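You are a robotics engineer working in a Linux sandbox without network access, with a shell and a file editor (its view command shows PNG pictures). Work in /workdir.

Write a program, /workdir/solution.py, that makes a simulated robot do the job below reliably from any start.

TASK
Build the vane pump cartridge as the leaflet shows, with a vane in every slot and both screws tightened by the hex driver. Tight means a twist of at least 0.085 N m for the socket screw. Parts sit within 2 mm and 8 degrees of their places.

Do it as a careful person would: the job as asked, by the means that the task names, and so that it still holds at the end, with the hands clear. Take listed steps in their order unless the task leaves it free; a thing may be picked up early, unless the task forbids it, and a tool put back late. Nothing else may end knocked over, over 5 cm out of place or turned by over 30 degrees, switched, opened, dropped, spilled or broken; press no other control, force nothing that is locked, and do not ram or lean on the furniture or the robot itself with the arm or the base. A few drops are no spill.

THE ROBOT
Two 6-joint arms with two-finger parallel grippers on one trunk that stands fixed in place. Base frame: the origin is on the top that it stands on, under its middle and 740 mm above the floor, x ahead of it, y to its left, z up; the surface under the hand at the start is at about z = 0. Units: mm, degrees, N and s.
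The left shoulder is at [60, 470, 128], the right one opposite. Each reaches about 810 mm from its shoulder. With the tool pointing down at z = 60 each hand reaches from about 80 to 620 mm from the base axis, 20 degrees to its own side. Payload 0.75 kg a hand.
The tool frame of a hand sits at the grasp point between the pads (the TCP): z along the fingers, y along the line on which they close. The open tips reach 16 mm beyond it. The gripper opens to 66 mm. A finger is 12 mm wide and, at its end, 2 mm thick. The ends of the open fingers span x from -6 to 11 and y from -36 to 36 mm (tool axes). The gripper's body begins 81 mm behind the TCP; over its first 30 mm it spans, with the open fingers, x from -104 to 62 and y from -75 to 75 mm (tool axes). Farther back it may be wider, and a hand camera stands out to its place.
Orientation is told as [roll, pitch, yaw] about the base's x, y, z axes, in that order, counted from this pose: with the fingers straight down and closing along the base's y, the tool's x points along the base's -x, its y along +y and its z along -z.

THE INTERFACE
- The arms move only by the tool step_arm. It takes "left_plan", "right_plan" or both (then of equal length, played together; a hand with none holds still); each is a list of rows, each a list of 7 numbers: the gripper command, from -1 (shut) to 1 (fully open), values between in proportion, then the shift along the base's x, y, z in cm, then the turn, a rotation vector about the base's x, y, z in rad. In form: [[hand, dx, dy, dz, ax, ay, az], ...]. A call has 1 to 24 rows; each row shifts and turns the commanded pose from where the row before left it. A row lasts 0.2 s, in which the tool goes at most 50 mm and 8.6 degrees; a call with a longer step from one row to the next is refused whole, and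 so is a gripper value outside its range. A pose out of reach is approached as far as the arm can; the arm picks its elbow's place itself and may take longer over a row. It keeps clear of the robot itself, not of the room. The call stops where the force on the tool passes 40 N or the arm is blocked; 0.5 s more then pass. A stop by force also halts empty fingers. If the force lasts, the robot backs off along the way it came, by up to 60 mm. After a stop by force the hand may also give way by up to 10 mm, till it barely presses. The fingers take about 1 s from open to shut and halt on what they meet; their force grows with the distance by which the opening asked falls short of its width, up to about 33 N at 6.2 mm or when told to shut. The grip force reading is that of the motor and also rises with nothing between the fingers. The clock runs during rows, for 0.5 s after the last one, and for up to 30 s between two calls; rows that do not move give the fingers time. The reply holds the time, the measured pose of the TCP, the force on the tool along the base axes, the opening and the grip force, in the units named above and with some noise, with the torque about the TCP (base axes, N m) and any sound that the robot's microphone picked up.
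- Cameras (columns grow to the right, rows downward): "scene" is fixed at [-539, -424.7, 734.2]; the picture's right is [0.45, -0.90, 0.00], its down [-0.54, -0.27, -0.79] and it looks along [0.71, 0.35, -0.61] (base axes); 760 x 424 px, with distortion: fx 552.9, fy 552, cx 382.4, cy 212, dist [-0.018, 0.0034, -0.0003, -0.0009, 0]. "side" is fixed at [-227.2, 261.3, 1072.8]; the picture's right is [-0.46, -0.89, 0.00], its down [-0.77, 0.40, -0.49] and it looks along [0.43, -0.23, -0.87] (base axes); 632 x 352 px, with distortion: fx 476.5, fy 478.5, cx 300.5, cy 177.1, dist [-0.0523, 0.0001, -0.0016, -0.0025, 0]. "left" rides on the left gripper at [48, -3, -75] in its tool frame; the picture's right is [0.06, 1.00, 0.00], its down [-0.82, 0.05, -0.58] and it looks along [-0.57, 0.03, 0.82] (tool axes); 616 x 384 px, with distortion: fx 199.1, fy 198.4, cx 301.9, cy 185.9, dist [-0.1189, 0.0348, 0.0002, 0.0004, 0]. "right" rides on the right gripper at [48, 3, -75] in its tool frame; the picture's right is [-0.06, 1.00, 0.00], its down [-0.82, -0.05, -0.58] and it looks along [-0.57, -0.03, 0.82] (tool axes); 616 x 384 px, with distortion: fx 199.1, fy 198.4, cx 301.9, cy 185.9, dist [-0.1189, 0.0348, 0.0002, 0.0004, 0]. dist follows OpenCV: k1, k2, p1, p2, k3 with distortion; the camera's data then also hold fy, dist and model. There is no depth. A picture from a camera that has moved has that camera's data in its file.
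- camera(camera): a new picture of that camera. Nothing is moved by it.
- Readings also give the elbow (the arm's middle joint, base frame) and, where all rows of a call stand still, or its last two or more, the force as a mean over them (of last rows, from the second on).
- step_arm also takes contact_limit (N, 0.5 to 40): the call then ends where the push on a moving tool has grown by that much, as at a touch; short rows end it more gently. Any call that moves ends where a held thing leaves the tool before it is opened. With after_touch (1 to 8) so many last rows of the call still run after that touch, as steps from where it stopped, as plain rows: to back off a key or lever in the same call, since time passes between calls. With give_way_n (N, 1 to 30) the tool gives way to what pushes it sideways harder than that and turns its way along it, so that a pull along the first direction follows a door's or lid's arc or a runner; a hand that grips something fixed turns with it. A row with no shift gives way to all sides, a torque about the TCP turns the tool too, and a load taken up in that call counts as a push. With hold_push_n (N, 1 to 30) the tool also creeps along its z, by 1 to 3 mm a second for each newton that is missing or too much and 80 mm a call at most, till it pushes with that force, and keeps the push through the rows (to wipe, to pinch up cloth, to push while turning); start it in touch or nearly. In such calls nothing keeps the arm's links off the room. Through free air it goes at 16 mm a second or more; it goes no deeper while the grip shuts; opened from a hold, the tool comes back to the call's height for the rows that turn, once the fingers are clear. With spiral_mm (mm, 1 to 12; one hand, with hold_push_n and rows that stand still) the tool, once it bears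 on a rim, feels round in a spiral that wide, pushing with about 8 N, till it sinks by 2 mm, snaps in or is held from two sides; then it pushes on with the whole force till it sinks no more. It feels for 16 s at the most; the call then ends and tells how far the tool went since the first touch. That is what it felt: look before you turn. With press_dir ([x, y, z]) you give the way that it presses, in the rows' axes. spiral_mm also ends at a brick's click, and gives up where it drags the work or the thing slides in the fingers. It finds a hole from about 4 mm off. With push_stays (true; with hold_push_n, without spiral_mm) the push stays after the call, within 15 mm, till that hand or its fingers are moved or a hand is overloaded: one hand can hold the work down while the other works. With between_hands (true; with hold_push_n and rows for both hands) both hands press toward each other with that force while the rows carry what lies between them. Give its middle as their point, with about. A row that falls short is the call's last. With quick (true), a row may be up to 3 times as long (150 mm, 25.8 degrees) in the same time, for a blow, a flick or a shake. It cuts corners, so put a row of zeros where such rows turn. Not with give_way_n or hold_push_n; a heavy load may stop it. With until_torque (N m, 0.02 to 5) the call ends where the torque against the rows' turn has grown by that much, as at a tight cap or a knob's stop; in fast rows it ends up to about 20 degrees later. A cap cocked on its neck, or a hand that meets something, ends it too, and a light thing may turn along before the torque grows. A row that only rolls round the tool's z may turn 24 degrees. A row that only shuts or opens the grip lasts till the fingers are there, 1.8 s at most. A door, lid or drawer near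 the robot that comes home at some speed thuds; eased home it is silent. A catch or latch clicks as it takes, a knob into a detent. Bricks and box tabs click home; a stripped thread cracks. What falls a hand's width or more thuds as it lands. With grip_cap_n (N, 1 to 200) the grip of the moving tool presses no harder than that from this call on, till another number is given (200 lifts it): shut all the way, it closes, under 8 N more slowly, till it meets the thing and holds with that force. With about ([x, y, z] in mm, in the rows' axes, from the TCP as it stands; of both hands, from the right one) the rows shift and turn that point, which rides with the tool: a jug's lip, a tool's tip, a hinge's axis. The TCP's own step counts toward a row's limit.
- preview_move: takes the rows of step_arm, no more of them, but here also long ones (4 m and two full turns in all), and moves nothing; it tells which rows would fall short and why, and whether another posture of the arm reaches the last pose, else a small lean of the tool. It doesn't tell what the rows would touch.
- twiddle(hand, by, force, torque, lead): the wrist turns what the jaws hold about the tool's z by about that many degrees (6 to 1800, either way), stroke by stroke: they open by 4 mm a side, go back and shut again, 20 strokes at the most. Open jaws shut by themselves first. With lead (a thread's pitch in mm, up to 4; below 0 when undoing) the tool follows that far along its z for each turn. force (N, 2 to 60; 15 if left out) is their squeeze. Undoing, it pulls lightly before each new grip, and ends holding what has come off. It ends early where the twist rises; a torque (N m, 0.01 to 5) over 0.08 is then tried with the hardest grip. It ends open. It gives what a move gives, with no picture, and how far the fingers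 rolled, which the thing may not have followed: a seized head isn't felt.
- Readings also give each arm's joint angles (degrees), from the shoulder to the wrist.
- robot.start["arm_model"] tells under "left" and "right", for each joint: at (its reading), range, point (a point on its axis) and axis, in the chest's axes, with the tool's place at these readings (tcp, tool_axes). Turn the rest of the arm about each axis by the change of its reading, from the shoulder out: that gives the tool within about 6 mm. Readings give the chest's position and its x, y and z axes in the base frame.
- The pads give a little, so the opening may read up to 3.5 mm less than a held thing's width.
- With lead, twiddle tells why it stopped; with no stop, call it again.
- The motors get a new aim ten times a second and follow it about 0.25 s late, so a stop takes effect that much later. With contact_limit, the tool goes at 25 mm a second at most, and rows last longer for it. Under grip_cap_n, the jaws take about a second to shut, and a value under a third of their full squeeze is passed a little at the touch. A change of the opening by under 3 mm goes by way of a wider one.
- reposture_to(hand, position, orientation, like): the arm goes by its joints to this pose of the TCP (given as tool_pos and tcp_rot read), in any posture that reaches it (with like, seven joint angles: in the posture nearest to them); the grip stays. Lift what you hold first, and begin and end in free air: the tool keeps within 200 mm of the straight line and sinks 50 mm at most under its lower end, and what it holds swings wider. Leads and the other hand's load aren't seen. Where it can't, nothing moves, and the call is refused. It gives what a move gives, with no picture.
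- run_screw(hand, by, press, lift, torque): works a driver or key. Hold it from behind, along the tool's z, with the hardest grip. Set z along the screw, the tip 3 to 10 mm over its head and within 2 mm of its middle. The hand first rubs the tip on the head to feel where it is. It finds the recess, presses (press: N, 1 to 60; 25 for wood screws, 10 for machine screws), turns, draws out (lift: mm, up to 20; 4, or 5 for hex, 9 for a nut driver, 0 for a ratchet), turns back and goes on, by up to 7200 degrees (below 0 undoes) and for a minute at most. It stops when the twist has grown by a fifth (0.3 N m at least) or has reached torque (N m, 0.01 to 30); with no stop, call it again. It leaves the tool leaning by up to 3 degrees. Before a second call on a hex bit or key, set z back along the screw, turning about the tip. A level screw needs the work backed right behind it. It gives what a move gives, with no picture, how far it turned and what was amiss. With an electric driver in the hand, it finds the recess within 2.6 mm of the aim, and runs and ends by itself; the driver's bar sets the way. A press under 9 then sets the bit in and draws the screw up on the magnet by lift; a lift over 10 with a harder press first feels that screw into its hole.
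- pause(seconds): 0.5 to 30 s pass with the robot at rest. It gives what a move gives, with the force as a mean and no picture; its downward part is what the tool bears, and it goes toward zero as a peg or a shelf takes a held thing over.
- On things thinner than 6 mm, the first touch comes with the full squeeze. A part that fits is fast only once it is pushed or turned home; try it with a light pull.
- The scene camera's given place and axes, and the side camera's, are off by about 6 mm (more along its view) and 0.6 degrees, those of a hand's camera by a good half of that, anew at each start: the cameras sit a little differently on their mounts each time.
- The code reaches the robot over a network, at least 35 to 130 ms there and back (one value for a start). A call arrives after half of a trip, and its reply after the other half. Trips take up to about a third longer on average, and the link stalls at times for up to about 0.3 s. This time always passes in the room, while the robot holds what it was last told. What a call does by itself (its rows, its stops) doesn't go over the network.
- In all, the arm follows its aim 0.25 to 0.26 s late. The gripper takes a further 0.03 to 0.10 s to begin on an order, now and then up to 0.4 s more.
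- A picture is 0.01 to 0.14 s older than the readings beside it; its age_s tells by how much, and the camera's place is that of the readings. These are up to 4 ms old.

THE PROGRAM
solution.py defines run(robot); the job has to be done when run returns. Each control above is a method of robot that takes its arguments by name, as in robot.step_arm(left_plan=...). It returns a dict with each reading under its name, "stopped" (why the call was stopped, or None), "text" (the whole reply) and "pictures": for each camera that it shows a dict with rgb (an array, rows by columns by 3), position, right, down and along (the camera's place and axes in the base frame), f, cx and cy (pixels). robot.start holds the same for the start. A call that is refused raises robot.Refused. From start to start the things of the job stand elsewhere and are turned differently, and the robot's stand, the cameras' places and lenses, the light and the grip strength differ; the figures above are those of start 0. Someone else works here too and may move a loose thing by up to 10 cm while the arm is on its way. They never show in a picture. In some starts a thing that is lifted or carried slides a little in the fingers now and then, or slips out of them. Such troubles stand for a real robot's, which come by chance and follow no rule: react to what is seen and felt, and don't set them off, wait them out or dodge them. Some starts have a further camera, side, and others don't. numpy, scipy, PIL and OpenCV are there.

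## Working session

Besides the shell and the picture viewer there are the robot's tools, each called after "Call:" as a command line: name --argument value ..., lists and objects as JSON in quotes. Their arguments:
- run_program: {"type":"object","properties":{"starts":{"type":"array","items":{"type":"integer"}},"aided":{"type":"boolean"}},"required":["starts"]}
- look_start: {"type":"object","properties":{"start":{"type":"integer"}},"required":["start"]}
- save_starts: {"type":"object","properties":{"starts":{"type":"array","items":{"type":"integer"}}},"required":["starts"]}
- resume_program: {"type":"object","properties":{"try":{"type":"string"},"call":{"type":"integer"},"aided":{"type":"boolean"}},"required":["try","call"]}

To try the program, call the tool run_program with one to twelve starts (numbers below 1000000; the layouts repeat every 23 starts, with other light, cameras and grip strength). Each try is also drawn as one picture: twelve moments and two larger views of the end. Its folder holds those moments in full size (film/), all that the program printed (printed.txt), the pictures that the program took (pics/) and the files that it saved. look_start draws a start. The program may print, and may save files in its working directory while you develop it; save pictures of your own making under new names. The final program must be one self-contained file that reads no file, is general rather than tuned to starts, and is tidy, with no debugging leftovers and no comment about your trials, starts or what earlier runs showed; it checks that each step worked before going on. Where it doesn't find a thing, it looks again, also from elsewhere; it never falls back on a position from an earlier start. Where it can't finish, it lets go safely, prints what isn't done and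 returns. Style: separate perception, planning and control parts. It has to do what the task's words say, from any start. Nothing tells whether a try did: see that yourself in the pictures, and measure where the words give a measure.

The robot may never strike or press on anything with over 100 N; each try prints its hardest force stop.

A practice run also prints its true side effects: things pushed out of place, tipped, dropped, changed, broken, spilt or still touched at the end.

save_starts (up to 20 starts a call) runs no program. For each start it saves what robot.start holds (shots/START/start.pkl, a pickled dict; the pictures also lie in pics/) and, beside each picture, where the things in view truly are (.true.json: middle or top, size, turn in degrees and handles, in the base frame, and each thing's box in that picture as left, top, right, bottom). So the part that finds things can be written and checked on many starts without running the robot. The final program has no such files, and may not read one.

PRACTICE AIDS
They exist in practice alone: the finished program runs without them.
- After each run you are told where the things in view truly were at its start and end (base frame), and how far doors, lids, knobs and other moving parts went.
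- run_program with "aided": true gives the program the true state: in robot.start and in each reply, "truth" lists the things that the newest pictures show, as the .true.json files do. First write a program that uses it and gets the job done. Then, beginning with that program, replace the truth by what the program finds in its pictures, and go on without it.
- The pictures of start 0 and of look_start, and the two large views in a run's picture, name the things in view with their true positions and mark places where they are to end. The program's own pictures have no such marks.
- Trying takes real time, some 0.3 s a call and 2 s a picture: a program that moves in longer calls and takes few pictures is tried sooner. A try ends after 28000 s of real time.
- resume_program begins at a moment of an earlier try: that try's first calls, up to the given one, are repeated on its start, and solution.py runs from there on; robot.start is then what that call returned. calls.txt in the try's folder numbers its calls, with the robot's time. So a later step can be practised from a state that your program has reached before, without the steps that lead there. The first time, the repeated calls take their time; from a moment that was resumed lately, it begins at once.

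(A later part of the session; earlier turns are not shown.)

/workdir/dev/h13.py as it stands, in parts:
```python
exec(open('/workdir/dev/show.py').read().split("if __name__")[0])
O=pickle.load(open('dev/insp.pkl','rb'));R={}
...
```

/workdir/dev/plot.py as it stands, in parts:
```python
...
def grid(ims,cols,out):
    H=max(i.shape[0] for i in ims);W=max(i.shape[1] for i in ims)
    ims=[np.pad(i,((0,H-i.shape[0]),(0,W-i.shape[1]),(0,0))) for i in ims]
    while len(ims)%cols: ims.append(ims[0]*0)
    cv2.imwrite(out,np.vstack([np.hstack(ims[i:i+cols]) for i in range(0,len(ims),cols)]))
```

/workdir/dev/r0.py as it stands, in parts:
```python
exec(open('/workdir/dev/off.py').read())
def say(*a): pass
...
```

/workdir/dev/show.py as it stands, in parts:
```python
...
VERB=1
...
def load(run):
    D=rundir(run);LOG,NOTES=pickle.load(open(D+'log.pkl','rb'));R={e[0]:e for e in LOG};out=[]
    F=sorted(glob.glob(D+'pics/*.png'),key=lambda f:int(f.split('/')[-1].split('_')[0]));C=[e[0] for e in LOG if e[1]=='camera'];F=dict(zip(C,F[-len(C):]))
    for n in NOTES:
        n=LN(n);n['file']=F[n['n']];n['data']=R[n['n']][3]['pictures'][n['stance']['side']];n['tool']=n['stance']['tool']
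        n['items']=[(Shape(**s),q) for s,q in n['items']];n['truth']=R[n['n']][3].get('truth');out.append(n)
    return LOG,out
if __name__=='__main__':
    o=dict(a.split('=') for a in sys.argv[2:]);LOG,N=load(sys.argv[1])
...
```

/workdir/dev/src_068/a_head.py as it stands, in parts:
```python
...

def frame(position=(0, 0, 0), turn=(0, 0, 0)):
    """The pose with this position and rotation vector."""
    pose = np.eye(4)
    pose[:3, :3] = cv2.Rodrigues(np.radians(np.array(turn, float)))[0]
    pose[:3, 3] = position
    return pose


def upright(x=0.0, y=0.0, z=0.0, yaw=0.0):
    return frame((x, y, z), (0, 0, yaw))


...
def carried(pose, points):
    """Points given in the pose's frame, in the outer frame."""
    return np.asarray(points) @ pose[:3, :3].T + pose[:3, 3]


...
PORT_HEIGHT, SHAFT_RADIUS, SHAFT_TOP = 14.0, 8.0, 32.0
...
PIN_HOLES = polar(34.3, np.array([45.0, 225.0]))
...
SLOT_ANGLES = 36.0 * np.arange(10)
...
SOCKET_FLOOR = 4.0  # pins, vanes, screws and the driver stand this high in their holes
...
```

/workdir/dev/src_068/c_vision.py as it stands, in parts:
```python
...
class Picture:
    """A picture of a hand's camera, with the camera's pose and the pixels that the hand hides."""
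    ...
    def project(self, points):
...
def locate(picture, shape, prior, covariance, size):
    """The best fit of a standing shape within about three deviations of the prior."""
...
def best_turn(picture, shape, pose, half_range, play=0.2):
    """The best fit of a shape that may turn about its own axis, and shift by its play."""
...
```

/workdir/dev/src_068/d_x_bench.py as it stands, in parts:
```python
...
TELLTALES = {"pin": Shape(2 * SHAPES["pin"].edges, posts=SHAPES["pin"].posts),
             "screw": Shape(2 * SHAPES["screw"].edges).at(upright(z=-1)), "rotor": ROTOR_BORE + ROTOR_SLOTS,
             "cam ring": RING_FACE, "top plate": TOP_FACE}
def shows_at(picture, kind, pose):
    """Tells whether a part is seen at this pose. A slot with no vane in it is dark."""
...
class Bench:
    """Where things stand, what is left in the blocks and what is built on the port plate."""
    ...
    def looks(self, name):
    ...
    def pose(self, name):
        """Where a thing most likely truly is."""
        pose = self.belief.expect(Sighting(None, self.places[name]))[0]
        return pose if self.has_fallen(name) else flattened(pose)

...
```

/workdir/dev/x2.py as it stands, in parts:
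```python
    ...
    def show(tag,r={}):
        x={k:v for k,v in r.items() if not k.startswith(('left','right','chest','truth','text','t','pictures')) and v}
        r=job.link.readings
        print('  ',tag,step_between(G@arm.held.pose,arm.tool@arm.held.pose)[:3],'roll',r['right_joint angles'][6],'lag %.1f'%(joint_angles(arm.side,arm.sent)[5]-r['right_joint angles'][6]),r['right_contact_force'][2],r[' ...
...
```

Call:
run_program --starts '[141,142,143,144,145,146,147,148,149,150,151,152]'

```text
start 141: the program ran to its end; ended at 1388 s after 889 calls; force stops 0; side effects: none; picture: runs/068_start141/film.png
truly, at the start (base frame, mm): port plate middle [153.0, 18.0, 16.0], turned -175.0 degrees; cam ring middle [210.0, -319.0, 10.0], turned -101.0 degrees; slotted rotor middle [126.0, -149.0, 10.0], turned 80.0 degrees; top plate middle [64.0, -310.0, 12.0], turned 56.0 degrees; vane middle [211.0, 203.0, 14.0], turned -168.0 degrees; vane middle [204.0, 236.0, 14.0], turned -168.0 degrees; vane middle [197.0, 269.0, 14.0], turned -168.0 degrees; vane middle [190.0, 303.0, 14.0], turned -168.0 degrees; vane middle [183.0, 336.0, 14.0], turned -168.0 degrees; vane middle [170.0, 194.0, 14.0], turned -168.0 degrees; vane middle [163.0, 227.0, 14.0], turned -168.0 degrees; vane middle [156.0, 261.0, 14.0], turned -168.0 degrees; vane middle [149.0, 294.0, 14.0], turned -168.0 degrees; vane middle [142.0, 327.0, 14.0], turned -168.0 degrees; locating pin middle [-22.0, 132.0, 24.0], turned 66.0 degrees; locating pin middle [-7.0, 166.0, 24.0], turned 66.0 degrees
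truly, at the end (base frame, mm): port plate middle [155.0, 20.0, 16.0], turned -175.0 degrees; cam ring middle [155.0, 20.0, 24.0], turned -175.0 degrees; slotted rotor middle [155.0, 20.0, 24.0], turned 79.0 degrees; top plate middle [155.0, 20.0, 46.0], turned 5.0 degrees; locating pin middle [177.0, 46.0, 24.0], turned 123.0 degrees; locating pin middle [133.0, -6.0, 24.0], turned 66.0 degrees; socket screw middle [136.0, 48.0, 29.0], turned -98.0 degrees; socket screw middle [175.0, -8.0, 29.0], turned -82.0 degrees; hex driver middle [49.0, 289.0, 71.0], turned 66.0 degrees; vane block middle [174.0, 269.0, 5.0], turned 104.0 degrees; screw block middle [14.0, 211.0, 17.0], turned 66.0 degrees
The cartridge is built, both screws are tight and the driver is back in its holder.

start 142: the program ran to its end; ended at 1524 s after 999 calls; force stops 0; side effects: none; picture: runs/068_start142/film.png
truly, at the start (base frame, mm): port plate middle [116.0, 28.0, 16.0], turned -19.0 degrees; cam ring middle [270.0, 189.0, 10.0], turned -176.0 degrees; slotted rotor middle [120.0, 275.0, 10.0], turned -79.0 degrees; top plate middle [-5.0, 235.0, 12.0], turned -87.0 degrees; vane middle [5.0, -159.0, 14.0], turned 23.0 degrees; vane middle [18.0, -191.0, 14.0], turned 23.0 degrees; vane middle [31.0, -222.0, 14.0], turned 23.0 degrees; vane middle [44.0, -253.0, 14.0], turned 23.0 degrees; vane middle [57.0, -285.0, 14.0], turned 23.0 degrees; vane middle [43.0, -143.0, 14.0], turned 23.0 degrees; vane middle [57.0, -175.0, 14.0], turned 23.0 degrees; vane middle [70.0, -206.0, 14.0], turned 23.0 degrees; vane middle [83.0, -237.0, 14.0], turned 23.0 degrees; vane middle [96.0, -269.0, 14.0], turned 23.0 degrees; locating pin middle [187.0,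 -86.0, 24.0], turned -83.0 degrees; locating pin middle [192.0, -123.0, 24.0], turned -83.0 degrees
truly, at the end (base frame, mm): port plate middle [145.0, 23.0, 16.0], turned 50.0 degrees; cam ring middle [144.0, 23.0, 24.0], turned -130.0 degrees; slotted rotor middle [145.0, 23.0, 24.0], turned -95.0 degrees; top plate middle [144.0, 24.0, 46.0], turned -130.0 degrees; locating pin middle [142.0, 57.0, 24.0], turned -50.0 degrees; locating pin middle [147.0, -11.0, 24.0], turned 139.0 degrees; socket screw middle [111.0, 29.0, 29.0], turned -69.0 degrees; socket screw middle [178.0, 17.0, 29.0], turned -17.0 degrees; hex driver middle [207.0, -255.0, 71.0], turned -83.0 degrees; lid middle [550.0, -450.0, 153.0], turned -85.0 degrees; penetrating oil can middle [550.0, -450.0, 81.0], turned -85.0 degrees; screw block middle [197.0, -171.0, 17.0], turned -83.0 degrees; vane block middle [58.0, -211.0, 5.0], turned -67.0 degrees; leaflet middle [445.0, 155.0, 133.0], turned -88.0 degrees
The cartridge is built, both screws are tight and the driver is back in its holder.

start 143: the program ran to its end; ended at 1407 s after 970 calls; force stops 0; side effects: none; picture: runs/068_start143/film.png
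truly, at the start (base frame, mm): port plate middle [210.0, -118.0, 16.0], turned -84.0 degrees; cam ring middle [12.0, 118.0, 10.0], turned -31.0 degrees; slotted rotor middle [202.0, -2.0, 10.0], turned -125.0 degrees; top plate middle [207.0, 102.0, 12.0], turned 72.0 degrees; vane middle [39.0, -153.0, 14.0], turned 4.0 degrees; vane middle [42.0, -187.0, 14.0], turned 4.0 degrees; vane middle [44.0, -221.0, 14.0], turned 4.0 degrees; vane middle [47.0, -254.0, 14.0], turned 4.0 degrees; vane middle [49.0, -288.0, 14.0], turned 4.0 degrees; vane middle [81.0, -150.0, 14.0], turned 4.0 degrees; vane middle [84.0, -184.0, 14.0], turned 4.0 degrees; vane middle [86.0, -217.0, 14.0], turned 4.0 degrees; vane middle [89.0, -251.0, 14.0], turned 4.0 degrees; vane middle [91.0, -285.0, 14.0], turned 4.0 degrees; locating pin middle [260.0, -227.0, 24.0], turned -109.0 degrees; locating pin middle [248.0, -262.0, 24.0], turned -109.0 degrees
truly, at the end (base frame, mm): port plate middle [138.0, -62.0, 16.0], turned -132.0 degrees; cam ring middle [137.0, -63.0, 24.0], turned 49.0 degrees; slotted rotor middle [138.0, -62.0, 24.0], turned -167.0 degrees; top plate middle [138.0, -63.0, 46.0], turned -132.0 degrees; locating pin middle [140.0, -97.0, 24.0], turned 111.0 degrees; locating pin middle [135.0, -29.0, 24.0], turned -92.0 degrees; socket screw middle [171.0, -69.0, 29.0], turned -178.0 degrees; socket screw middle [104.0, -55.0, 29.0], turned -61.0 degrees; hex driver middle [204.0, -387.0, 71.0], turned -110.0 degrees; screw block middle [232.0, -307.0, 17.0], turned -109.0 degrees; vane block middle [73.0, -214.0, 5.0], turned -85.0 degrees; leaflet middle [444.0, -127.0, 133.0], turned -96.0 degrees; lid middle [550.0, -550.0, 153.0], turned -85.0 degrees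; penetrating oil can middle [550.0, -550.0, 81.0], turned -85.0 degrees
The cartridge is built, both screws are tight and the driver is back in its holder.

start 144: the program ran to its end; ended at 1514 s after 1020 calls; force stops 0; side effects: none; picture: runs/068_start144/film.png
truly, at the start (base frame, mm): port plate middle [215.0, -20.0, 16.0], turned -52.0 degrees; cam ring middle [35.0, 131.0, 10.0], turned 38.0 degrees; slotted rotor middle [179.0, 178.0, 10.0], turned -90.0 degrees; top plate middle [153.0, 327.0, 12.0], turned -25.0 degrees; vane middle [55.0, -150.0, 14.0], turned 11.0 degrees; vane middle [61.0, -184.0, 14.0], turned 11.0 degrees; vane middle [68.0, -217.0, 14.0], turned 11.0 degrees; vane middle [74.0, -250.0, 14.0], turned 11.0 degrees; vane middle [81.0, -284.0, 14.0], turned 11.0 degrees; vane middle [102.0, -175.0, 14.0], turned 11.0 degrees; vane middle [109.0, -209.0, 14.0], turned 11.0 degrees; vane middle [116.0, -242.0, 14.0], turned 11.0 degrees; vane middle [122.0, -275.0, 14.0], turned 11.0 degrees; locating pin middle [188.0, -174.0, 24.0], turned -64.0 degrees; locating pin middle [205.0, -208.0, 24.0], turned -64.0 degrees; socket screw middle [221.0, -242.0, 25.0], turned -64.0 degrees
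truly, at the end (base frame, mm): port plate middle [215.0, -16.0, 16.0], turned -139.0 degrees; cam ring middle [215.0, -16.0, 24.0], turned 41.0 degrees; slotted rotor middle [215.0, -16.0, 24.0], turned -31.0 degrees; top plate middle [215.0, -16.0, 46.0], turned 42.0 degrees; locating pin middle [217.0, 18.0, 24.0], turned -61.0 degrees; locating pin middle [213.0, -50.0, 24.0], turned 42.0 degrees; socket screw middle [183.0, -5.0, 29.0], turned -27.0 degrees; hex driver middle [261.0, -328.0, 71.0], turned -63.0 degrees; screw block middle [224.0, -252.0, 17.0], turned -64.0 degrees; vane block middle [91.0, -209.0, 5.0], turned -78.0 degrees; lid middle [550.0, -450.0, 153.0], turned -85.0 degrees; penetrating oil can middle [550.0, -450.0, 81.0], turned -85.0 degrees
The cartridge is built, both screws are tight and the driver is back in its holder.

start 145: the program ran to its end; ended at 1420 s after 961 calls; force stops 0; side effects: none; picture: runs/068_start145/film.png
truly, at the start (base frame, mm): port plate middle [139.0, 10.0, 16.0], turned -98.0 degrees; cam ring middle [-13.0, 269.0, 10.0], turned 130.0 degrees; slotted rotor middle [188.0, 347.0, 10.0], turned -176.0 degrees; top plate middle [126.0, 154.0, 12.0], turned -109.0 degrees; vane middle [55.0, -152.0, 14.0], turned 20.0 degrees; vane middle [66.0, -184.0, 14.0], turned 20.0 degrees; vane middle [77.0, -216.0, 14.0], turned 20.0 degrees; vane middle [89.0, -248.0, 14.0], turned 20.0 degrees; vane middle [100.0, -280.0, 14.0], turned 20.0 degrees; vane middle [94.0, -138.0, 14.0], turned 20.0 degrees; vane middle [106.0, -170.0, 14.0], turned 20.0 degrees; vane middle [117.0, -202.0, 14.0], turned 20.0 degrees; vane middle [128.0, -234.0, 14.0], turned 20.0 degrees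; vane middle [140.0, -266.0, 14.0], turned 20.0 degrees; locating pin middle [278.0, -82.0, 24.0], turned -105.0 degrees; locating pin middle [268.0, -118.0, 24.0], turned -105.0 degrees
truly, at the end (base frame, mm): port plate middle [139.0, 10.0, 16.0], turned -97.0 degrees; cam ring middle [139.0, 10.0, 24.0], turned 84.0 degrees; slotted rotor middle [139.0, 10.0, 24.0], turned -165.0 degrees; top plate middle [139.0, 10.0, 46.0], turned -96.0 degrees; locating pin middle [118.0, 37.0, 24.0], turned -163.0 degrees; locating pin middle [160.0, -16.0, 24.0], turned 84.0 degrees; socket screw middle [107.0, -3.0, 29.0], turned -140.0 degrees; socket screw middle [170.0, 24.0, 29.0], turned -6.0 degrees; hex driver middle [232.0, -246.0, 71.0], turned -165.0 degrees; lid middle [550.0, -450.0, 153.0], turned -85.0 degrees; penetrating oil can middle [550.0, -450.0, 81.0], turned -85.0 degrees; vane block middle [98.0, -218.0, 5.0], turned -71.0 degrees; screw block middle [256.0, -164.0, 17.0], turned -105.0 degrees
The cartridge is built, both screws are tight and the driver is back in its holder.

start 146: the program ran to its end; ended at 1392 s after 946 calls; force stops 0; side effects: none; picture: runs/068_start146/film.png
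truly, at the start (base frame, mm): port plate middle [177.0, -11.0, 16.0], turned -153.0 degrees; cam ring middle [85.0, 239.0, 10.0], turned 137.0 degrees; slotted rotor middle [18.0, 103.0, 10.0], turned -123.0 degrees; top plate middle [323.0, 213.0, 12.0], turned -174.0 degrees; vane middle [45.0, -112.0, 14.0], turned -2.0 degrees; vane middle [44.0, -146.0, 14.0], turned -2.0 degrees; vane middle [43.0, -180.0, 14.0], turned -2.0 degrees; vane middle [43.0, -214.0, 14.0], turned -2.0 degrees; vane middle [42.0, -248.0, 14.0], turned -2.0 degrees; vane middle [87.0, -113.0, 14.0], turned -2.0 degrees; vane middle [86.0, -147.0, 14.0], turned -2.0 degrees; vane middle [85.0, -181.0, 14.0], turned -2.0 degrees; vane middle [84.0, -215.0, 14.0], turned -2.0 degrees; vane middle [84.0, -249.0, 14.0], turned -2.0 degrees; locating pin middle [217.0, -207.0, 24.0], turned -106.0 degrees; locating pin middle [207.0, -244.0, 24.0], turned -106.0 degrees
truly, at the end (base frame, mm): port plate middle [177.0, -10.0, 16.0], turned -154.0 degrees; cam ring middle [176.0, -10.0, 24.0], turned -153.0 degrees; slotted rotor middle [176.0, -11.0, 24.0], turned -119.0 degrees; top plate middle [176.0, -11.0, 46.0], turned -153.0 degrees; locating pin middle [166.0, -43.0, 24.0], turned 45.0 degrees; locating pin middle [187.0, 22.0, 24.0], turned -115.0 degrees; socket screw middle [205.0, -29.0, 29.0], turned 172.0 degrees; socket screw middle [148.0, 8.0, 29.0], turned 101.0 degrees; hex driver middle [169.0, -372.0, 71.0], turned -106.0 degrees; screw block middle [193.0, -290.0, 17.0], turned -106.0 degrees; vane block middle [64.0, -189.0, 5.0], turned -92.0 degrees; leaflet middle [446.0, -151.0, 133.0], turned -94.0 degrees; lid middle [550.0, -550.0, 153.0], turned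 -85.0 degrees; penetrating oil can middle [550.0, -550.0, 81.0], turned -85.0 degrees
The cartridge is built, both screws are tight and the driver is back in its holder.

start 147: the program ran to its end; ended at 1508 s after 1042 calls; force stops 0; side effects: none; picture: runs/068_start147/film.png
truly, at the start (base frame, mm): port plate middle [188.0, 38.0, 16.0], turned -110.0 degrees; cam ring middle [67.0, 154.0, 10.0], turned 100.0 degrees; slotted rotor middle [53.0, 299.0, 10.0], turned 133.0 degrees; top plate middle [251.0, 213.0, 12.0], turned -175.0 degrees; vane middle [64.0, -78.0, 14.0], turned 3.0 degrees; vane middle [66.0, -112.0, 14.0], turned 3.0 degrees; vane middle [67.0, -146.0, 14.0], turned 3.0 degrees; vane middle [69.0, -180.0, 14.0], turned 3.0 degrees; vane middle [71.0, -214.0, 14.0], turned 3.0 degrees; vane middle [106.0, -76.0, 14.0], turned 3.0 degrees; vane middle [108.0, -110.0, 14.0], turned 3.0 degrees; vane middle [109.0, -144.0, 14.0], turned 3.0 degrees; vane middle [111.0, -178.0, 14.0], turned 3.0 degrees; vane middle [113.0, -212.0, 14.0], turned 3.0 degrees; locating pin middle [229.0, -73.0, 24.0], turned -79.0 degrees; locating pin middle [237.0, -111.0, 24.0], turned -79.0 degrees
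truly, at the end (base frame, mm): port plate middle [194.0, 14.0, 16.0], turned -136.0 degrees; cam ring middle [194.0, 14.0, 24.0], turned 44.0 degrees; slotted rotor middle [194.0, 14.0, 24.0], turned 118.0 degrees; top plate middle [195.0, 14.0, 46.0], turned -136.0 degrees; locating pin middle [195.0, 48.0, 24.0], turned -55.0 degrees; locating pin middle [194.0, -20.0, 24.0], turned 105.0 degrees; socket screw middle [161.0, 23.0, 29.0], turned -13.0 degrees; socket screw middle [227.0, 5.0, 29.0], turned -46.0 degrees; hex driver middle [261.0, -240.0, 71.0], turned -79.0 degrees; lid middle [550.0, -450.0, 153.0], turned -85.0 degrees; penetrating oil can middle [550.0, -450.0, 81.0], turned -85.0 degrees; screw block middle [245.0, -157.0, 17.0], turned -79.0 degrees; vane block middle [88.0, -156.0, 5.0], turned -87.0 degrees
The cartridge is built, both screws are tight and the driver is back in its holder.

start 148: the program ran to its end; ended at 1875 s after 1239 calls; force stops 0; side effects: none; picture: runs/068_start148/film.png
truly, at the start (base frame, mm): port plate middle [115.0, 34.0, 16.0], turned 6.0 degrees; cam ring middle [108.0, 177.0, 10.0], turned -120.0 degrees; slotted rotor middle [54.0, 319.0, 10.0], turned -17.0 degrees; top plate middle [248.0, 144.0, 12.0], turned 164.0 degrees; vane middle [93.0, -220.0, 14.0], turned 24.0 degrees; vane middle [107.0, -251.0, 14.0], turned 24.0 degrees; vane middle [104.0, -141.0, 14.0], turned 24.0 degrees; vane middle [118.0, -172.0, 14.0], turned 24.0 degrees; vane middle [132.0, -203.0, 14.0], turned 24.0 degrees; vane middle [146.0, -234.0, 14.0], turned 24.0 degrees; locating pin middle [226.0, -68.0, 24.0], turned -86.0 degrees; locating pin middle [229.0, -105.0, 24.0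], turned -86.0 degrees; socket screw middle [232.0, -143.0, 25.0], turned -86.0 degrees; socket screw middle [234.0, -181.0, 25.0], turned -86.0 degrees; hex driver middle [238.0, -237.0, 71.0], turned -86.0 degrees; lid middle [550.0, -500.0, 153.0], turned -85.0 degrees
truly, at the end (base frame, mm): port plate middle [145.0, 26.0, 16.0], turned 50.0 degrees; cam ring middle [145.0, 26.0, 24.0], turned -130.0 degrees; slotted rotor middle [145.0, 26.0, 24.0], turned -22.0 degrees; top plate middle [145.0, 25.0, 46.0], turned -130.0 degrees; locating pin middle [142.0, 59.0, 24.0], turned -46.0 degrees; locating pin middle [148.0, -8.0, 24.0], turned 111.0 degrees; socket screw middle [112.0, 32.0, 29.0], turned -108.0 degrees; socket screw middle [179.0, 20.0, 29.0], turned -10.0 degrees; hex driver middle [236.0, -240.0, 71.0], turned -86.0 degrees; lid middle [550.0, -500.0, 153.0], turned -85.0 degrees; penetrating oil can middle [550.0, -500.0, 81.0], turned -85.0 degrees; screw block middle [231.0, -155.0, 17.0], turned -86.0 degrees; vane block middle [98.0, -191.0, 5.0], turned -66.0 degrees
The cartridge is built, both screws are tight and the driver is back in its holder.

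start 149: the program ran to its end; ended at 1674 s after 1067 calls; force stops 0; side effects: none; picture: runs/068_start149/film.png
truly, at the start (base frame, mm): port plate middle [231.0, -75.0, 16.0], turned 120.0 degrees; cam ring middle [49.0, -142.0, 10.0], turned -86.0 degrees; slotted rotor middle [310.0, -232.0, 10.0], turned -106.0 degrees; top plate middle [132.0, -279.0, 12.0], turned -62.0 degrees; vane middle [282.0, 142.0, 14.0], turned -167.0 degrees; vane middle [274.0, 175.0, 14.0], turned -167.0 degrees; vane middle [267.0, 209.0, 14.0], turned -167.0 degrees; vane middle [259.0, 242.0, 14.0], turned -167.0 degrees; vane middle [252.0, 275.0, 14.0], turned -167.0 degrees; vane middle [241.0, 133.0, 14.0], turned -167.0 degrees; vane middle [234.0, 166.0, 14.0], turned -167.0 degrees; vane middle [226.0, 199.0, 14.0], turned -167.0 degrees; vane middle [218.0, 232.0, 14.0], turned -167.0 degrees; vane middle [211.0, 265.0, 14.0], turned -167.0 degrees; locating pin middle [100.0, 87.0, 24.0], turned 124.0 degrees; locating pin middle [78.0, 119.0, 24.0], turned 124.0 degrees
truly, at the end (base frame, mm): port plate middle [206.0, -4.0, 16.0], turned 78.0 degrees; cam ring middle [206.0, -5.0, 24.0], turned -102.0 degrees; slotted rotor middle [206.0, -4.0, 24.0], turned -100.0 degrees; top plate middle [206.0, -4.0, 46.0], turned -101.0 degrees; vane middle [209.0, 14.0, 24.0], turned -100.0 degrees; vane middle [198.0, 13.0, 24.0], turned -64.0 degrees; vane middle [190.0, 5.0, 24.0], turned 152.0 degrees; vane middle [193.0, -17.0, 24.0], turned -136.0 degrees; vane middle [187.0, -7.0, 24.0], turned -173.0 degrees; vane middle [203.0, -23.0, 24.0], turned -100.0 degrees; vane middle [214.0, -20.0, 24.0], turned -64.0 degrees;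 vane middle [223.0, -13.0, 24.0], turned 152.0 degrees; vane middle [224.0, -1.0, 24.0], turned -172.0 degrees; vane middle [220.0, 10.0, 24.0], turned -134.0 degrees; locating pin middle [187.0, 24.0, 24.0], turned -37.0 degrees; locating pin middle [224.0, -33.0, 24.0], turned 118.0 degrees
The cartridge is built, both screws are tight and the driver is back in its holder.

start 150: the program ran to its end; ended at 1812 s after 1255 calls; force stops 0; side effects: none; picture: runs/068_start150/film.png
truly, at the start (base frame, mm): port plate middle [15.0, 136.0, 16.0], turned 75.0 degrees; cam ring middle [215.0, -227.0, 10.0], turned -101.0 degrees; slotted rotor middle [151.0, 66.0, 10.0], turned 110.0 degrees; top plate middle [144.0, -39.0, 12.0], turned -10.0 degrees; vane middle [279.0, 137.0, 14.0], turned 171.0 degrees; vane middle [284.0, 171.0, 14.0], turned 171.0 degrees; vane middle [290.0, 204.0, 14.0], turned 171.0 degrees; vane middle [295.0, 238.0, 14.0], turned 171.0 degrees; vane middle [300.0, 271.0, 14.0], turned 171.0 degrees; vane middle [238.0, 144.0, 14.0], turned 171.0 degrees; vane middle [243.0, 177.0, 14.0], turned 171.0 degrees; vane middle [248.0, 211.0, 14.0], turned 171.0 degrees; vane middle [253.0, 244.0, 14.0], turned 171.0 degrees; vane middle [259.0, 278.0, 14.0], turned 171.0 degrees; locating pin middle [143.0, 148.0, 24.0], turned 92.0 degrees; locating pin middle [142.0, 186.0, 24.0], turned 92.0 degrees
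truly, at the end (base frame, mm): port plate middle [231.0, 13.0, 16.0], turned 76.0 degrees; cam ring middle [231.0, 12.0, 24.0], turned -104.0 degrees; slotted rotor middle [231.0, 12.0, 24.0], turned 116.0 degrees; top plate middle [231.0, 12.0, 46.0], turned -105.0 degrees; vane middle [228.0, -7.0, 24.0], turned -100.0 degrees; vane middle [218.0, 0.0, 24.0], turned -136.0 degrees; vane middle [215.0, 21.0, 24.0], turned 153.0 degrees; vane middle [223.0, 29.0, 24.0], turned -64.0 degrees; vane middle [234.0, 30.0, 24.0], turned -100.0 degrees; vane middle [245.0, 25.0, 24.0], turned -136.0 degrees; vane middle [249.0, 15.0, 24.0], turned -171.0 degrees; vane middle [248.0, 4.0, 24.0], turned 152.0 degrees; vane middle [239.0, -4.0, 24.0], turned 117.0 degrees; vane middle [213.0, 10.0, 24.0], turned 9.0 degrees; locating pin middle [214.0, 42.0, 24.0], turned -45.0 degrees; locating pin middle [249.0, -17.0, 24.0], turned 119.0 degrees
The cartridge is built, both screws are tight and the driver is back in its holder.

start 151: the program ran to its end; ended at 1378 s after 939 calls; force stops 0; side effects: none; picture: runs/068_start151/film.png
truly, at the start (base frame, mm): port plate middle [174.0, -95.0, 16.0], turned -46.0 degrees; cam ring middle [105.0, 97.0, 10.0], turned -90.0 degrees; slotted rotor middle [259.0, 214.0, 10.0], turned -108.0 degrees; top plate middle [265.0, 103.0, 12.0], turned -2.0 degrees; vane middle [25.0, -125.0, 14.0], turned -5.0 degrees; vane middle [22.0, -159.0, 14.0], turned -5.0 degrees; vane middle [19.0, -193.0, 14.0], turned -5.0 degrees; vane middle [16.0, -227.0, 14.0], turned -5.0 degrees; vane middle [13.0, -261.0, 14.0], turned -5.0 degrees; vane middle [67.0, -129.0, 14.0], turned -5.0 degrees;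 vane middle [64.0, -163.0, 14.0], turned -5.0 degrees; vane middle [61.0, -197.0, 14.0], turned -5.0 degrees; vane middle [57.0, -231.0, 14.0], turned -5.0 degrees; vane middle [54.0, -265.0, 14.0], turned -5.0 degrees; locating pin middle [149.0, -251.0, 24.0], turned -70.0 degrees; locating pin middle [162.0, -287.0, 24.0], turned -70.0 degrees
truly, at the end (base frame, mm): port plate middle [170.0, -56.0, 16.0], turned -134.0 degrees; cam ring middle [171.0, -56.0, 24.0], turned -135.0 degrees; slotted rotor middle [170.0, -56.0, 24.0], turned -99.0 degrees; top plate middle [171.0, -56.0, 46.0], turned 46.0 degrees; locating pin middle [170.0, -22.0, 24.0], turned -54.0 degrees; locating pin middle [171.0, -90.0, 24.0], turned 106.0 degrees; socket screw middle [137.0, -47.0, 29.0], turned -14.0 degrees; socket screw middle [203.0, -64.0, 29.0], turned -165.0 degrees; hex driver middle [208.0, -411.0, 71.0], turned -70.0 degrees; screw block middle [178.0, -332.0, 17.0], turned -69.0 degrees; vane block middle [39.0, -203.0, 5.0], turned -95.0 degrees; lid middle [550.0, -550.0, 153.0], turned -85.0 degrees; penetrating oil can middle [550.0, -550.0, 81.0], turned -85.0 degrees
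The cartridge is built, both screws are tight and the driver is back in its holder.

start 152: the program ran to its end; ended at 1764 s after 1173 calls; force stops 1, the hardest at 40 N; side effects: none; picture: runs/068_start152/film.png
truly, at the start (base frame, mm): port plate middle [161.0, 99.0, 16.0], turned 1.0 degrees; cam ring middle [104.0, 216.0, 10.0], turned 9.0 degrees; slotted rotor middle [-19.0, 158.0, 10.0], turned 110.0 degrees; top plate middle [287.0, 322.0, 12.0], turned -118.0 degrees; vane middle [84.0, -166.0, 14.0], turned -27.0 degrees; vane middle [69.0, -196.0, 14.0], turned -27.0 degrees; vane middle [54.0, -227.0, 14.0], turned -27.0 degrees; vane middle [39.0, -257.0, 14.0], turned -27.0 degrees; vane middle [23.0, -288.0, 14.0], turned -27.0 degrees; vane middle [122.0, -185.0, 14.0], turned -27.0 degrees; vane middle [107.0, -215.0, 14.0], turned -27.0 degrees; vane middle [91.0, -246.0, 14.0], turned -27.0 degrees; vane middle [76.0, -276.0, 14.0], turned -27.0 degrees; vane middle [61.0, -306.0, 14.0], turned -27.0 degrees; locating pin middle [207.0, 0.0, 24.0], turned -64.0 degrees; locating pin middle [223.0, -34.0, 24.0], turned -64.0 degrees
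truly, at the end (base frame, mm): port plate middle [132.0, -55.0, 16.0], turned 50.0 degrees; cam ring middle [132.0, -54.0, 24.0], turned 50.0 degrees; slotted rotor middle [132.0, -54.0, 24.0], turned 84.0 degrees; top plate middle [132.0, -54.0, 46.0], turned -130.0 degrees; locating pin middle [129.0, -20.0, 24.0], turned -50.0 degrees; locating pin middle [135.0, -88.0, 24.0], turned 113.0 degrees; socket screw middle [99.0, -49.0, 29.0], turned -57.0 degrees; socket screw middle [166.0, -60.0, 29.0], turned -14.0 degrees; lid middle [550.0, -450.0, 153.0], turned -85.0 degrees; hex driver middle [281.0, -155.0, 71.0], turned -64.0 degrees; penetrating oil can middle [550.0, -450.0, 81.0], turned -85.0 degrees; vane block middle [67.0, -211.0, 5.0], turned -117.0 degrees; screw block middle [243.0, -78.0, 17.0], turned -64.0 degrees
The cartridge is built, both screws are tight and the driver is back in its holder.
```

```bash
cd /workdir && ls runs/068_start149 runs/068_start149/film; ls runs/068_start149/pics | wc -l; ls runs/068_start149/pics | sort -n | tail -4; sed -n '1,2p;700,703p' runs/068_start149/calls.txt | cut -c1-330; for d in runs/068_start*; do grep -i -E "stopped|left the|refus|thud|crack" $d/calls.txt | sed "s|^|${d##*start}: |" | cut -c1-200; done | head -20
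```

```text
runs/068_start149:
calls.txt
film
film.png
pics
printed.txt
solution.py

runs/068_start149/film:
00_0s.png
01_78s.png
02_115s.png
03_184s.png
04_284s.png
05_401s.png
06_615s.png
07_809s.png
08_995s.png
09_1226s.png
10_1431s.png
11_1674s.png
294
1126_left.json
1126_left.png
1128_left.json
1128_left.png
1 3.5 s step_arm
2 7.3 s step_arm
700 1155.1 s step_arm
701 1156.6 s step_arm
702 1157.6 s step_arm
703 1158.5 s reposture_to
```

View /workdir/runs/068_start150/film.png

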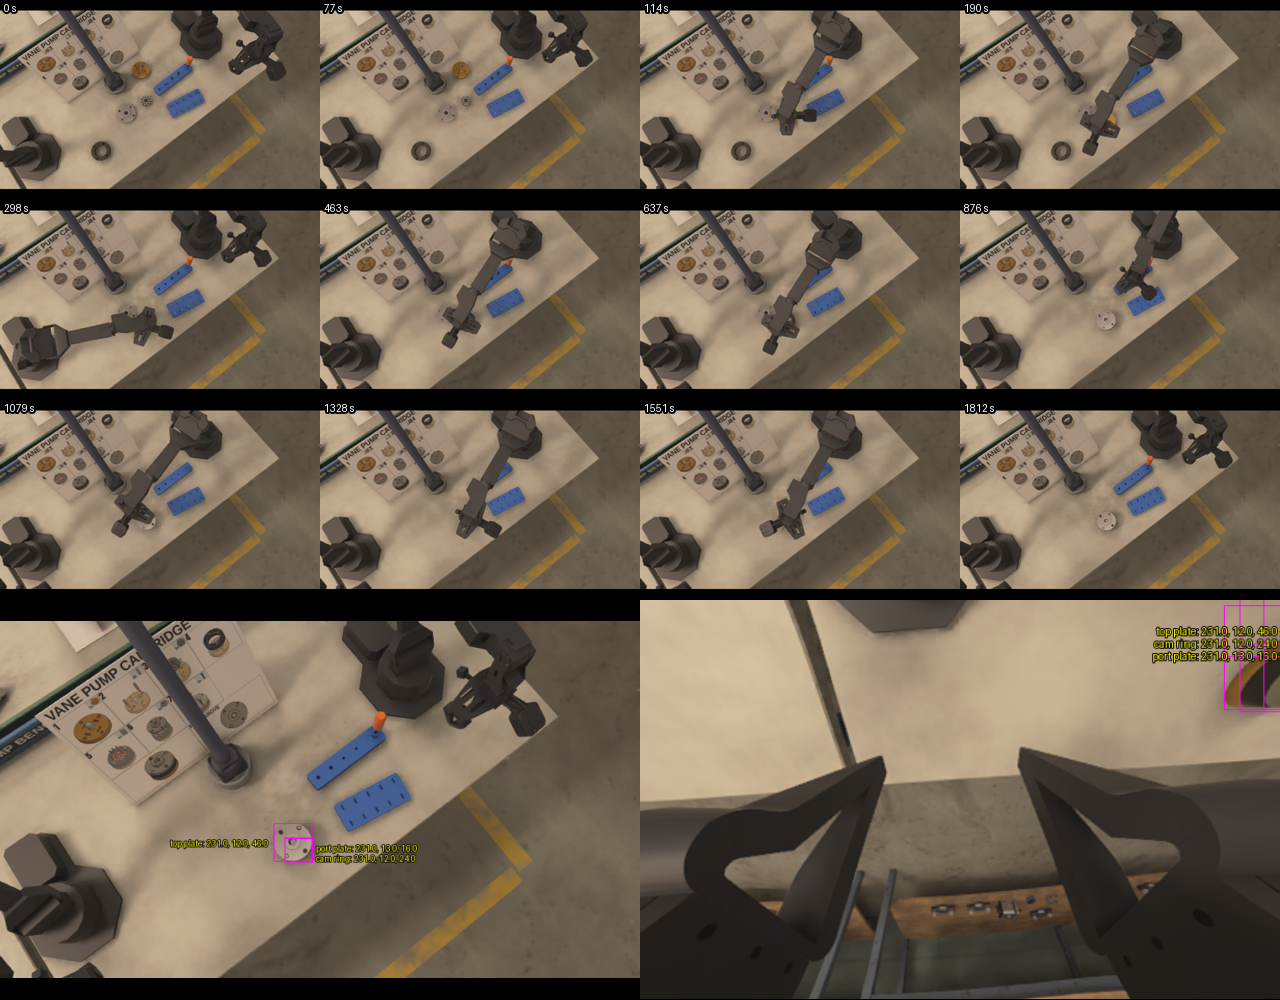

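```bash
cd /workdir && cat > dev/u1.py <<'E'
exec(open('/workdir/dev/show.py').read().split("if __name__")[0])
from multiprocessing import Pool
cv2.setNumThreads(1);VERB=0
RUN=sys.argv[1];P={int(a.split(':')[0]):list(map(float,a.split(':')[1].split(','))) for a in sys.argv[2:]}
def pic(f):
    d=json.load(open(f[:-3]+'json'));d['rgb']=cv2.imread(f)[...,::-1];M=np.eye(4);M[:3]=np.c_[d['right'],d['down'],d['along'],d['position']];return Picture(d,M)
def crop(p,pose,z,half,label,size=300):
    g=np.linspace(-half,half,size);X,Y=np.meshgrid(g,-g);px=np.float32(p.project(carried(pose,np.stack([X,Y,0*X+z],-1).reshape(-1,3)))).reshape(size,size,2)
    im=np.ascontiguousarray(np.uint8(255*(np.clip(cv2.remap(p.rgb,px,None,cv2.INTER_CUBIC),0,255)/255)**.75)[...,::-1]);cv2.putText(im,label,(3,14),0,.5,(0,255,255),1);return im
def one(s):
    D=f'/workdir/runs/{RUN}_start{s}/';x,y,yaw=P[s];plate=upright(x,y,0,yaw)
    C=[l.split() for l in open(D+'calls.txt')];C=[(int(c[0]),float(c[1]),c[3]) for c in C if c and c[0].isdigit()]
    cams=[c[0] for c in C if c[2]=='camera'];F=sorted(glob.glob(D+'pics/*.png'),key=lambda f:int(f.split('/')[-1].split('_')[0]))[-len(cams):]
    gaps=[(a[0],round(b[1]-a[1])) for a,b in zip(C,C[1:]) if a[2]=='camera' and b[1]-a[1]>9 and a[0]>40]
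    b=Bench();b.built['pin']=[upright(*h,SOCKET_FLOOR) for h in PIN_HOLES];b.built['rotor']=b.built['cam ring']=[1];opn=b.looks('port plate');b.built['top plate']=[1];shut=b.looks('port plate')
    cov=np.diag([6,6,4,3,3,4.])**2;out={}
    for n,f in list(zip(cams,F))[::-1]:
        p=pic(f);c=p.project(carried(plate,(0,0,35)))
        if not(200<c[0]<420 and 35<c[1]<200 and p.camera[2,3]<275): continue
        if 'shut' not in out:
            fit=locate(p,shut.shape,plate,cov,42)
            if fit.share>.5: out['shut']=crop(p,fit.pose,47,50,f'{s} call {n}')
        elif p.camera[2,3]<200:
            fit=locate(p,opn.shape,plate,cov,42)
            if fit.share>.62 and p.camera[2,3]>150:
                r=best_turn(p,TELLTALES['rotor'],fit.pose@upright(z=PORT_HEIGHT),18,.8)
                if r.share>.6:
                    k=sum(bool(shows_at(p,'vane',r.pose@upright(yaw=a)@upright(18.5))) for a in SLOT_ANGLES)
                    out['open']=crop(p,fit.pose,34,32,f'{s} call {n} vanes {k}')
                    if k==10 or out.get('tries',0)>3: break
                    out['tries']=out.get('tries',0)+1
    return s,out,gaps
if __name__=='__main__':
    R=Pool(2).map(one,list(P),1);Z=np.zeros((300,300,3),np.uint8)
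    for s,o,g in R: print(s,list(o),g)
    grid([o.get('open',Z) for _,o,_ in R]+[Z]*(-len(R)%6)+[o.get('shut',Z) for _,o,_ in R],6)
E
OMP_NUM_THREADS=1 OPENBLAS_NUM_THREADS=1 python3 dev/u1.py 068 141:155,20,-175 142:145,23,50 143:138,-62,-132 144:215,-16,-139 145:139,10,-97 146:177,-10,-154 147:194,14,-136 148:145,26,50 149:206,-4,78 150:231,13,76 151:170,-56,-134 152:132,-55,50
```

```text
141 ['shut', 'open', 'tries'] [(151, 9)]
142 ['shut', 'open'] []
143 ['shut', 'open'] []
144 ['shut', 'open'] []
145 ['shut', 'open'] []
146 ['shut', 'open'] []
147 ['shut', 'open'] []
148 ['shut', 'open'] [(565, 11), (581, 11)]
149 ['shut', 'open'] []
150 ['shut', 'open', 'tries'] []
151 ['shut', 'open'] []
152 ['shut', 'open'] []
```

View /workdir/v/a.png

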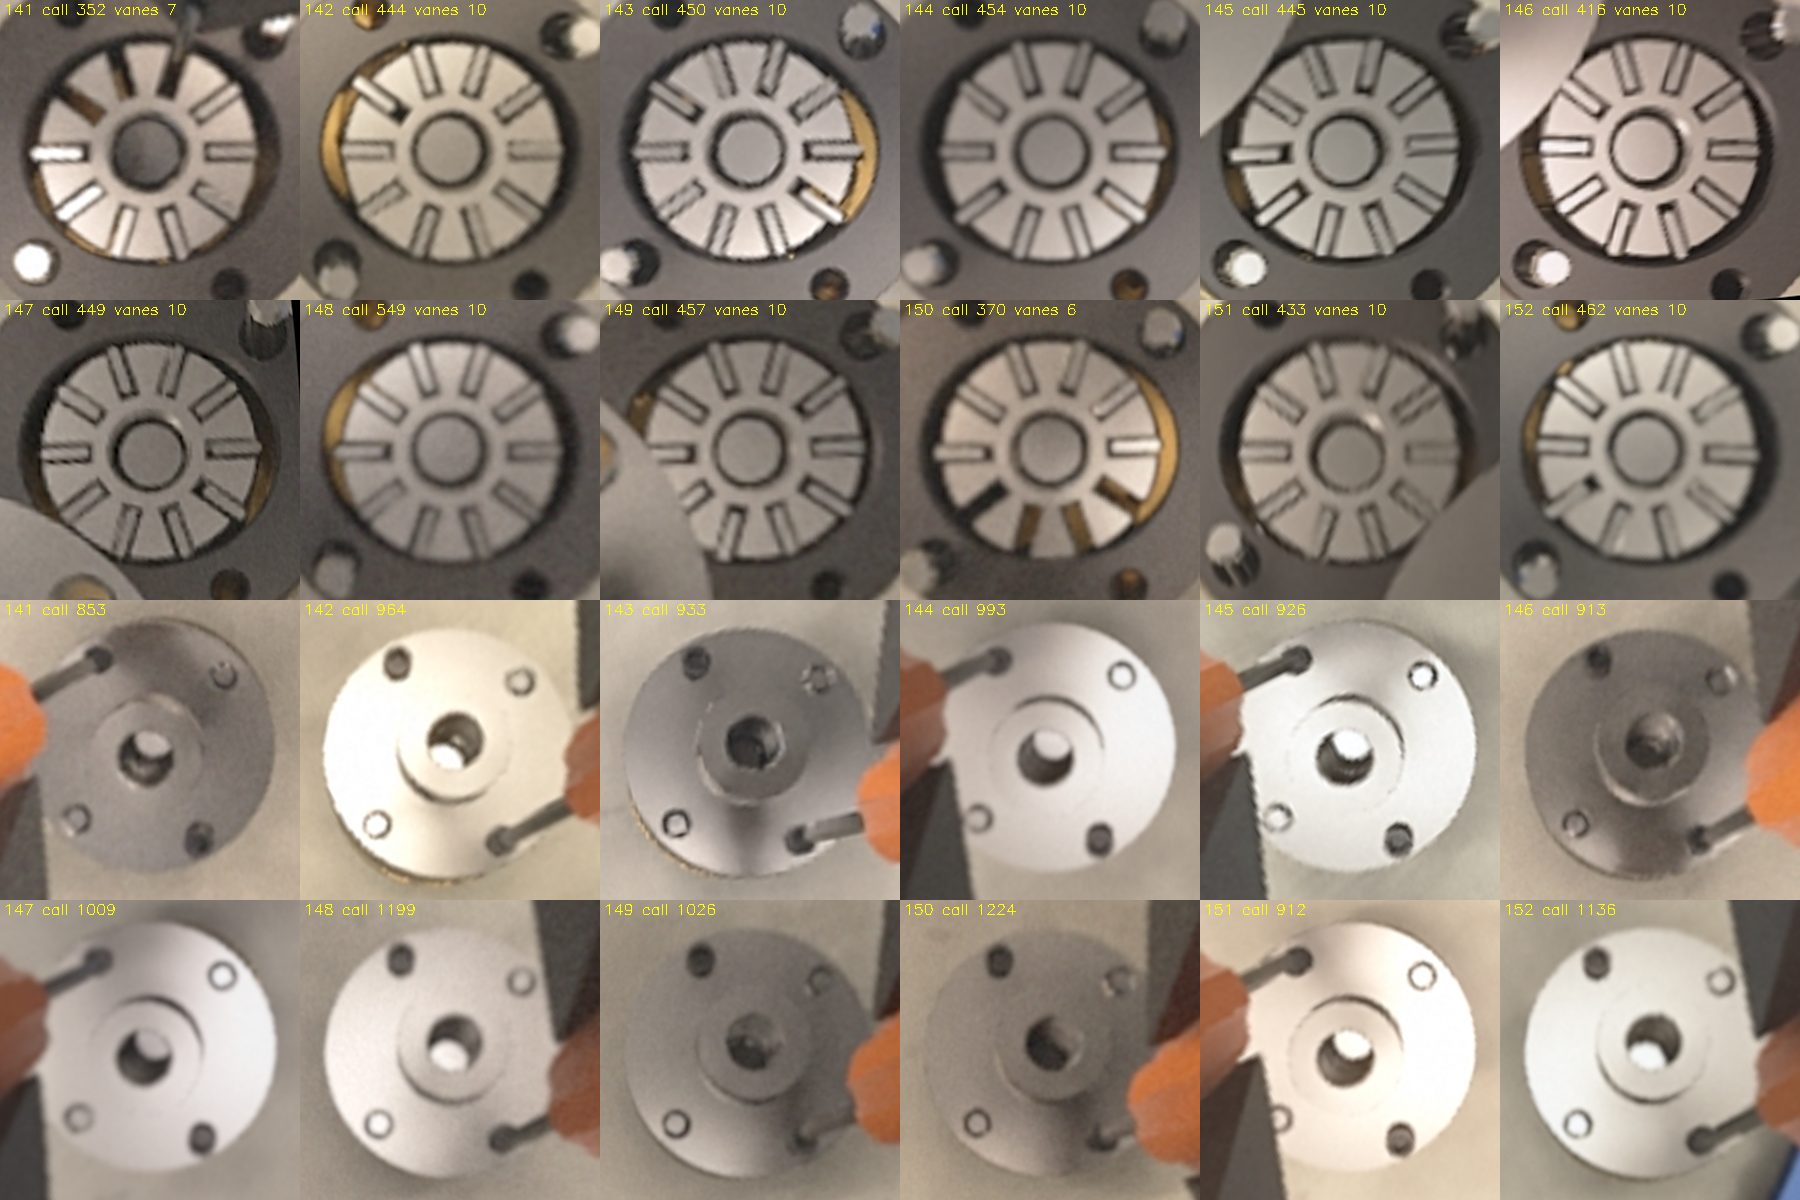

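```bash
cd /workdir && cat > dev/u2.py <<'E'
exec(open('/workdir/dev/off.py').read())
ims=[]
for a in sys.argv[2:]:
    s,lo,hi=map(int,a.split(':'));D=f'/workdir/runs/{sys.argv[1]}_start{s}/'
    cams=[int(l.split()[0]) for l in open(D+'calls.txt') if l.split()[-1]=='camera'];F=sorted(glob.glob(D+'pics/*.png'),key=lambda f:int(f.split('/')[-1].split('_')[0]))[-len(cams):]
    for n,f in zip(cams,F):
        if lo<=n<=hi:
            im=np.ascontiguousarray(np.uint8(255*(cv2.imread(f)[:250,160:460]/255)**.75));cv2.putText(im,f'{s} {n}',(3,14),0,.5,(0,0,255),1);ims.append(im)
print(len(ims));grid(ims[:24],6)
E
python3 dev/u2.py 068 141:135:160 141:405:425 148:545:590
```

```text
17
```

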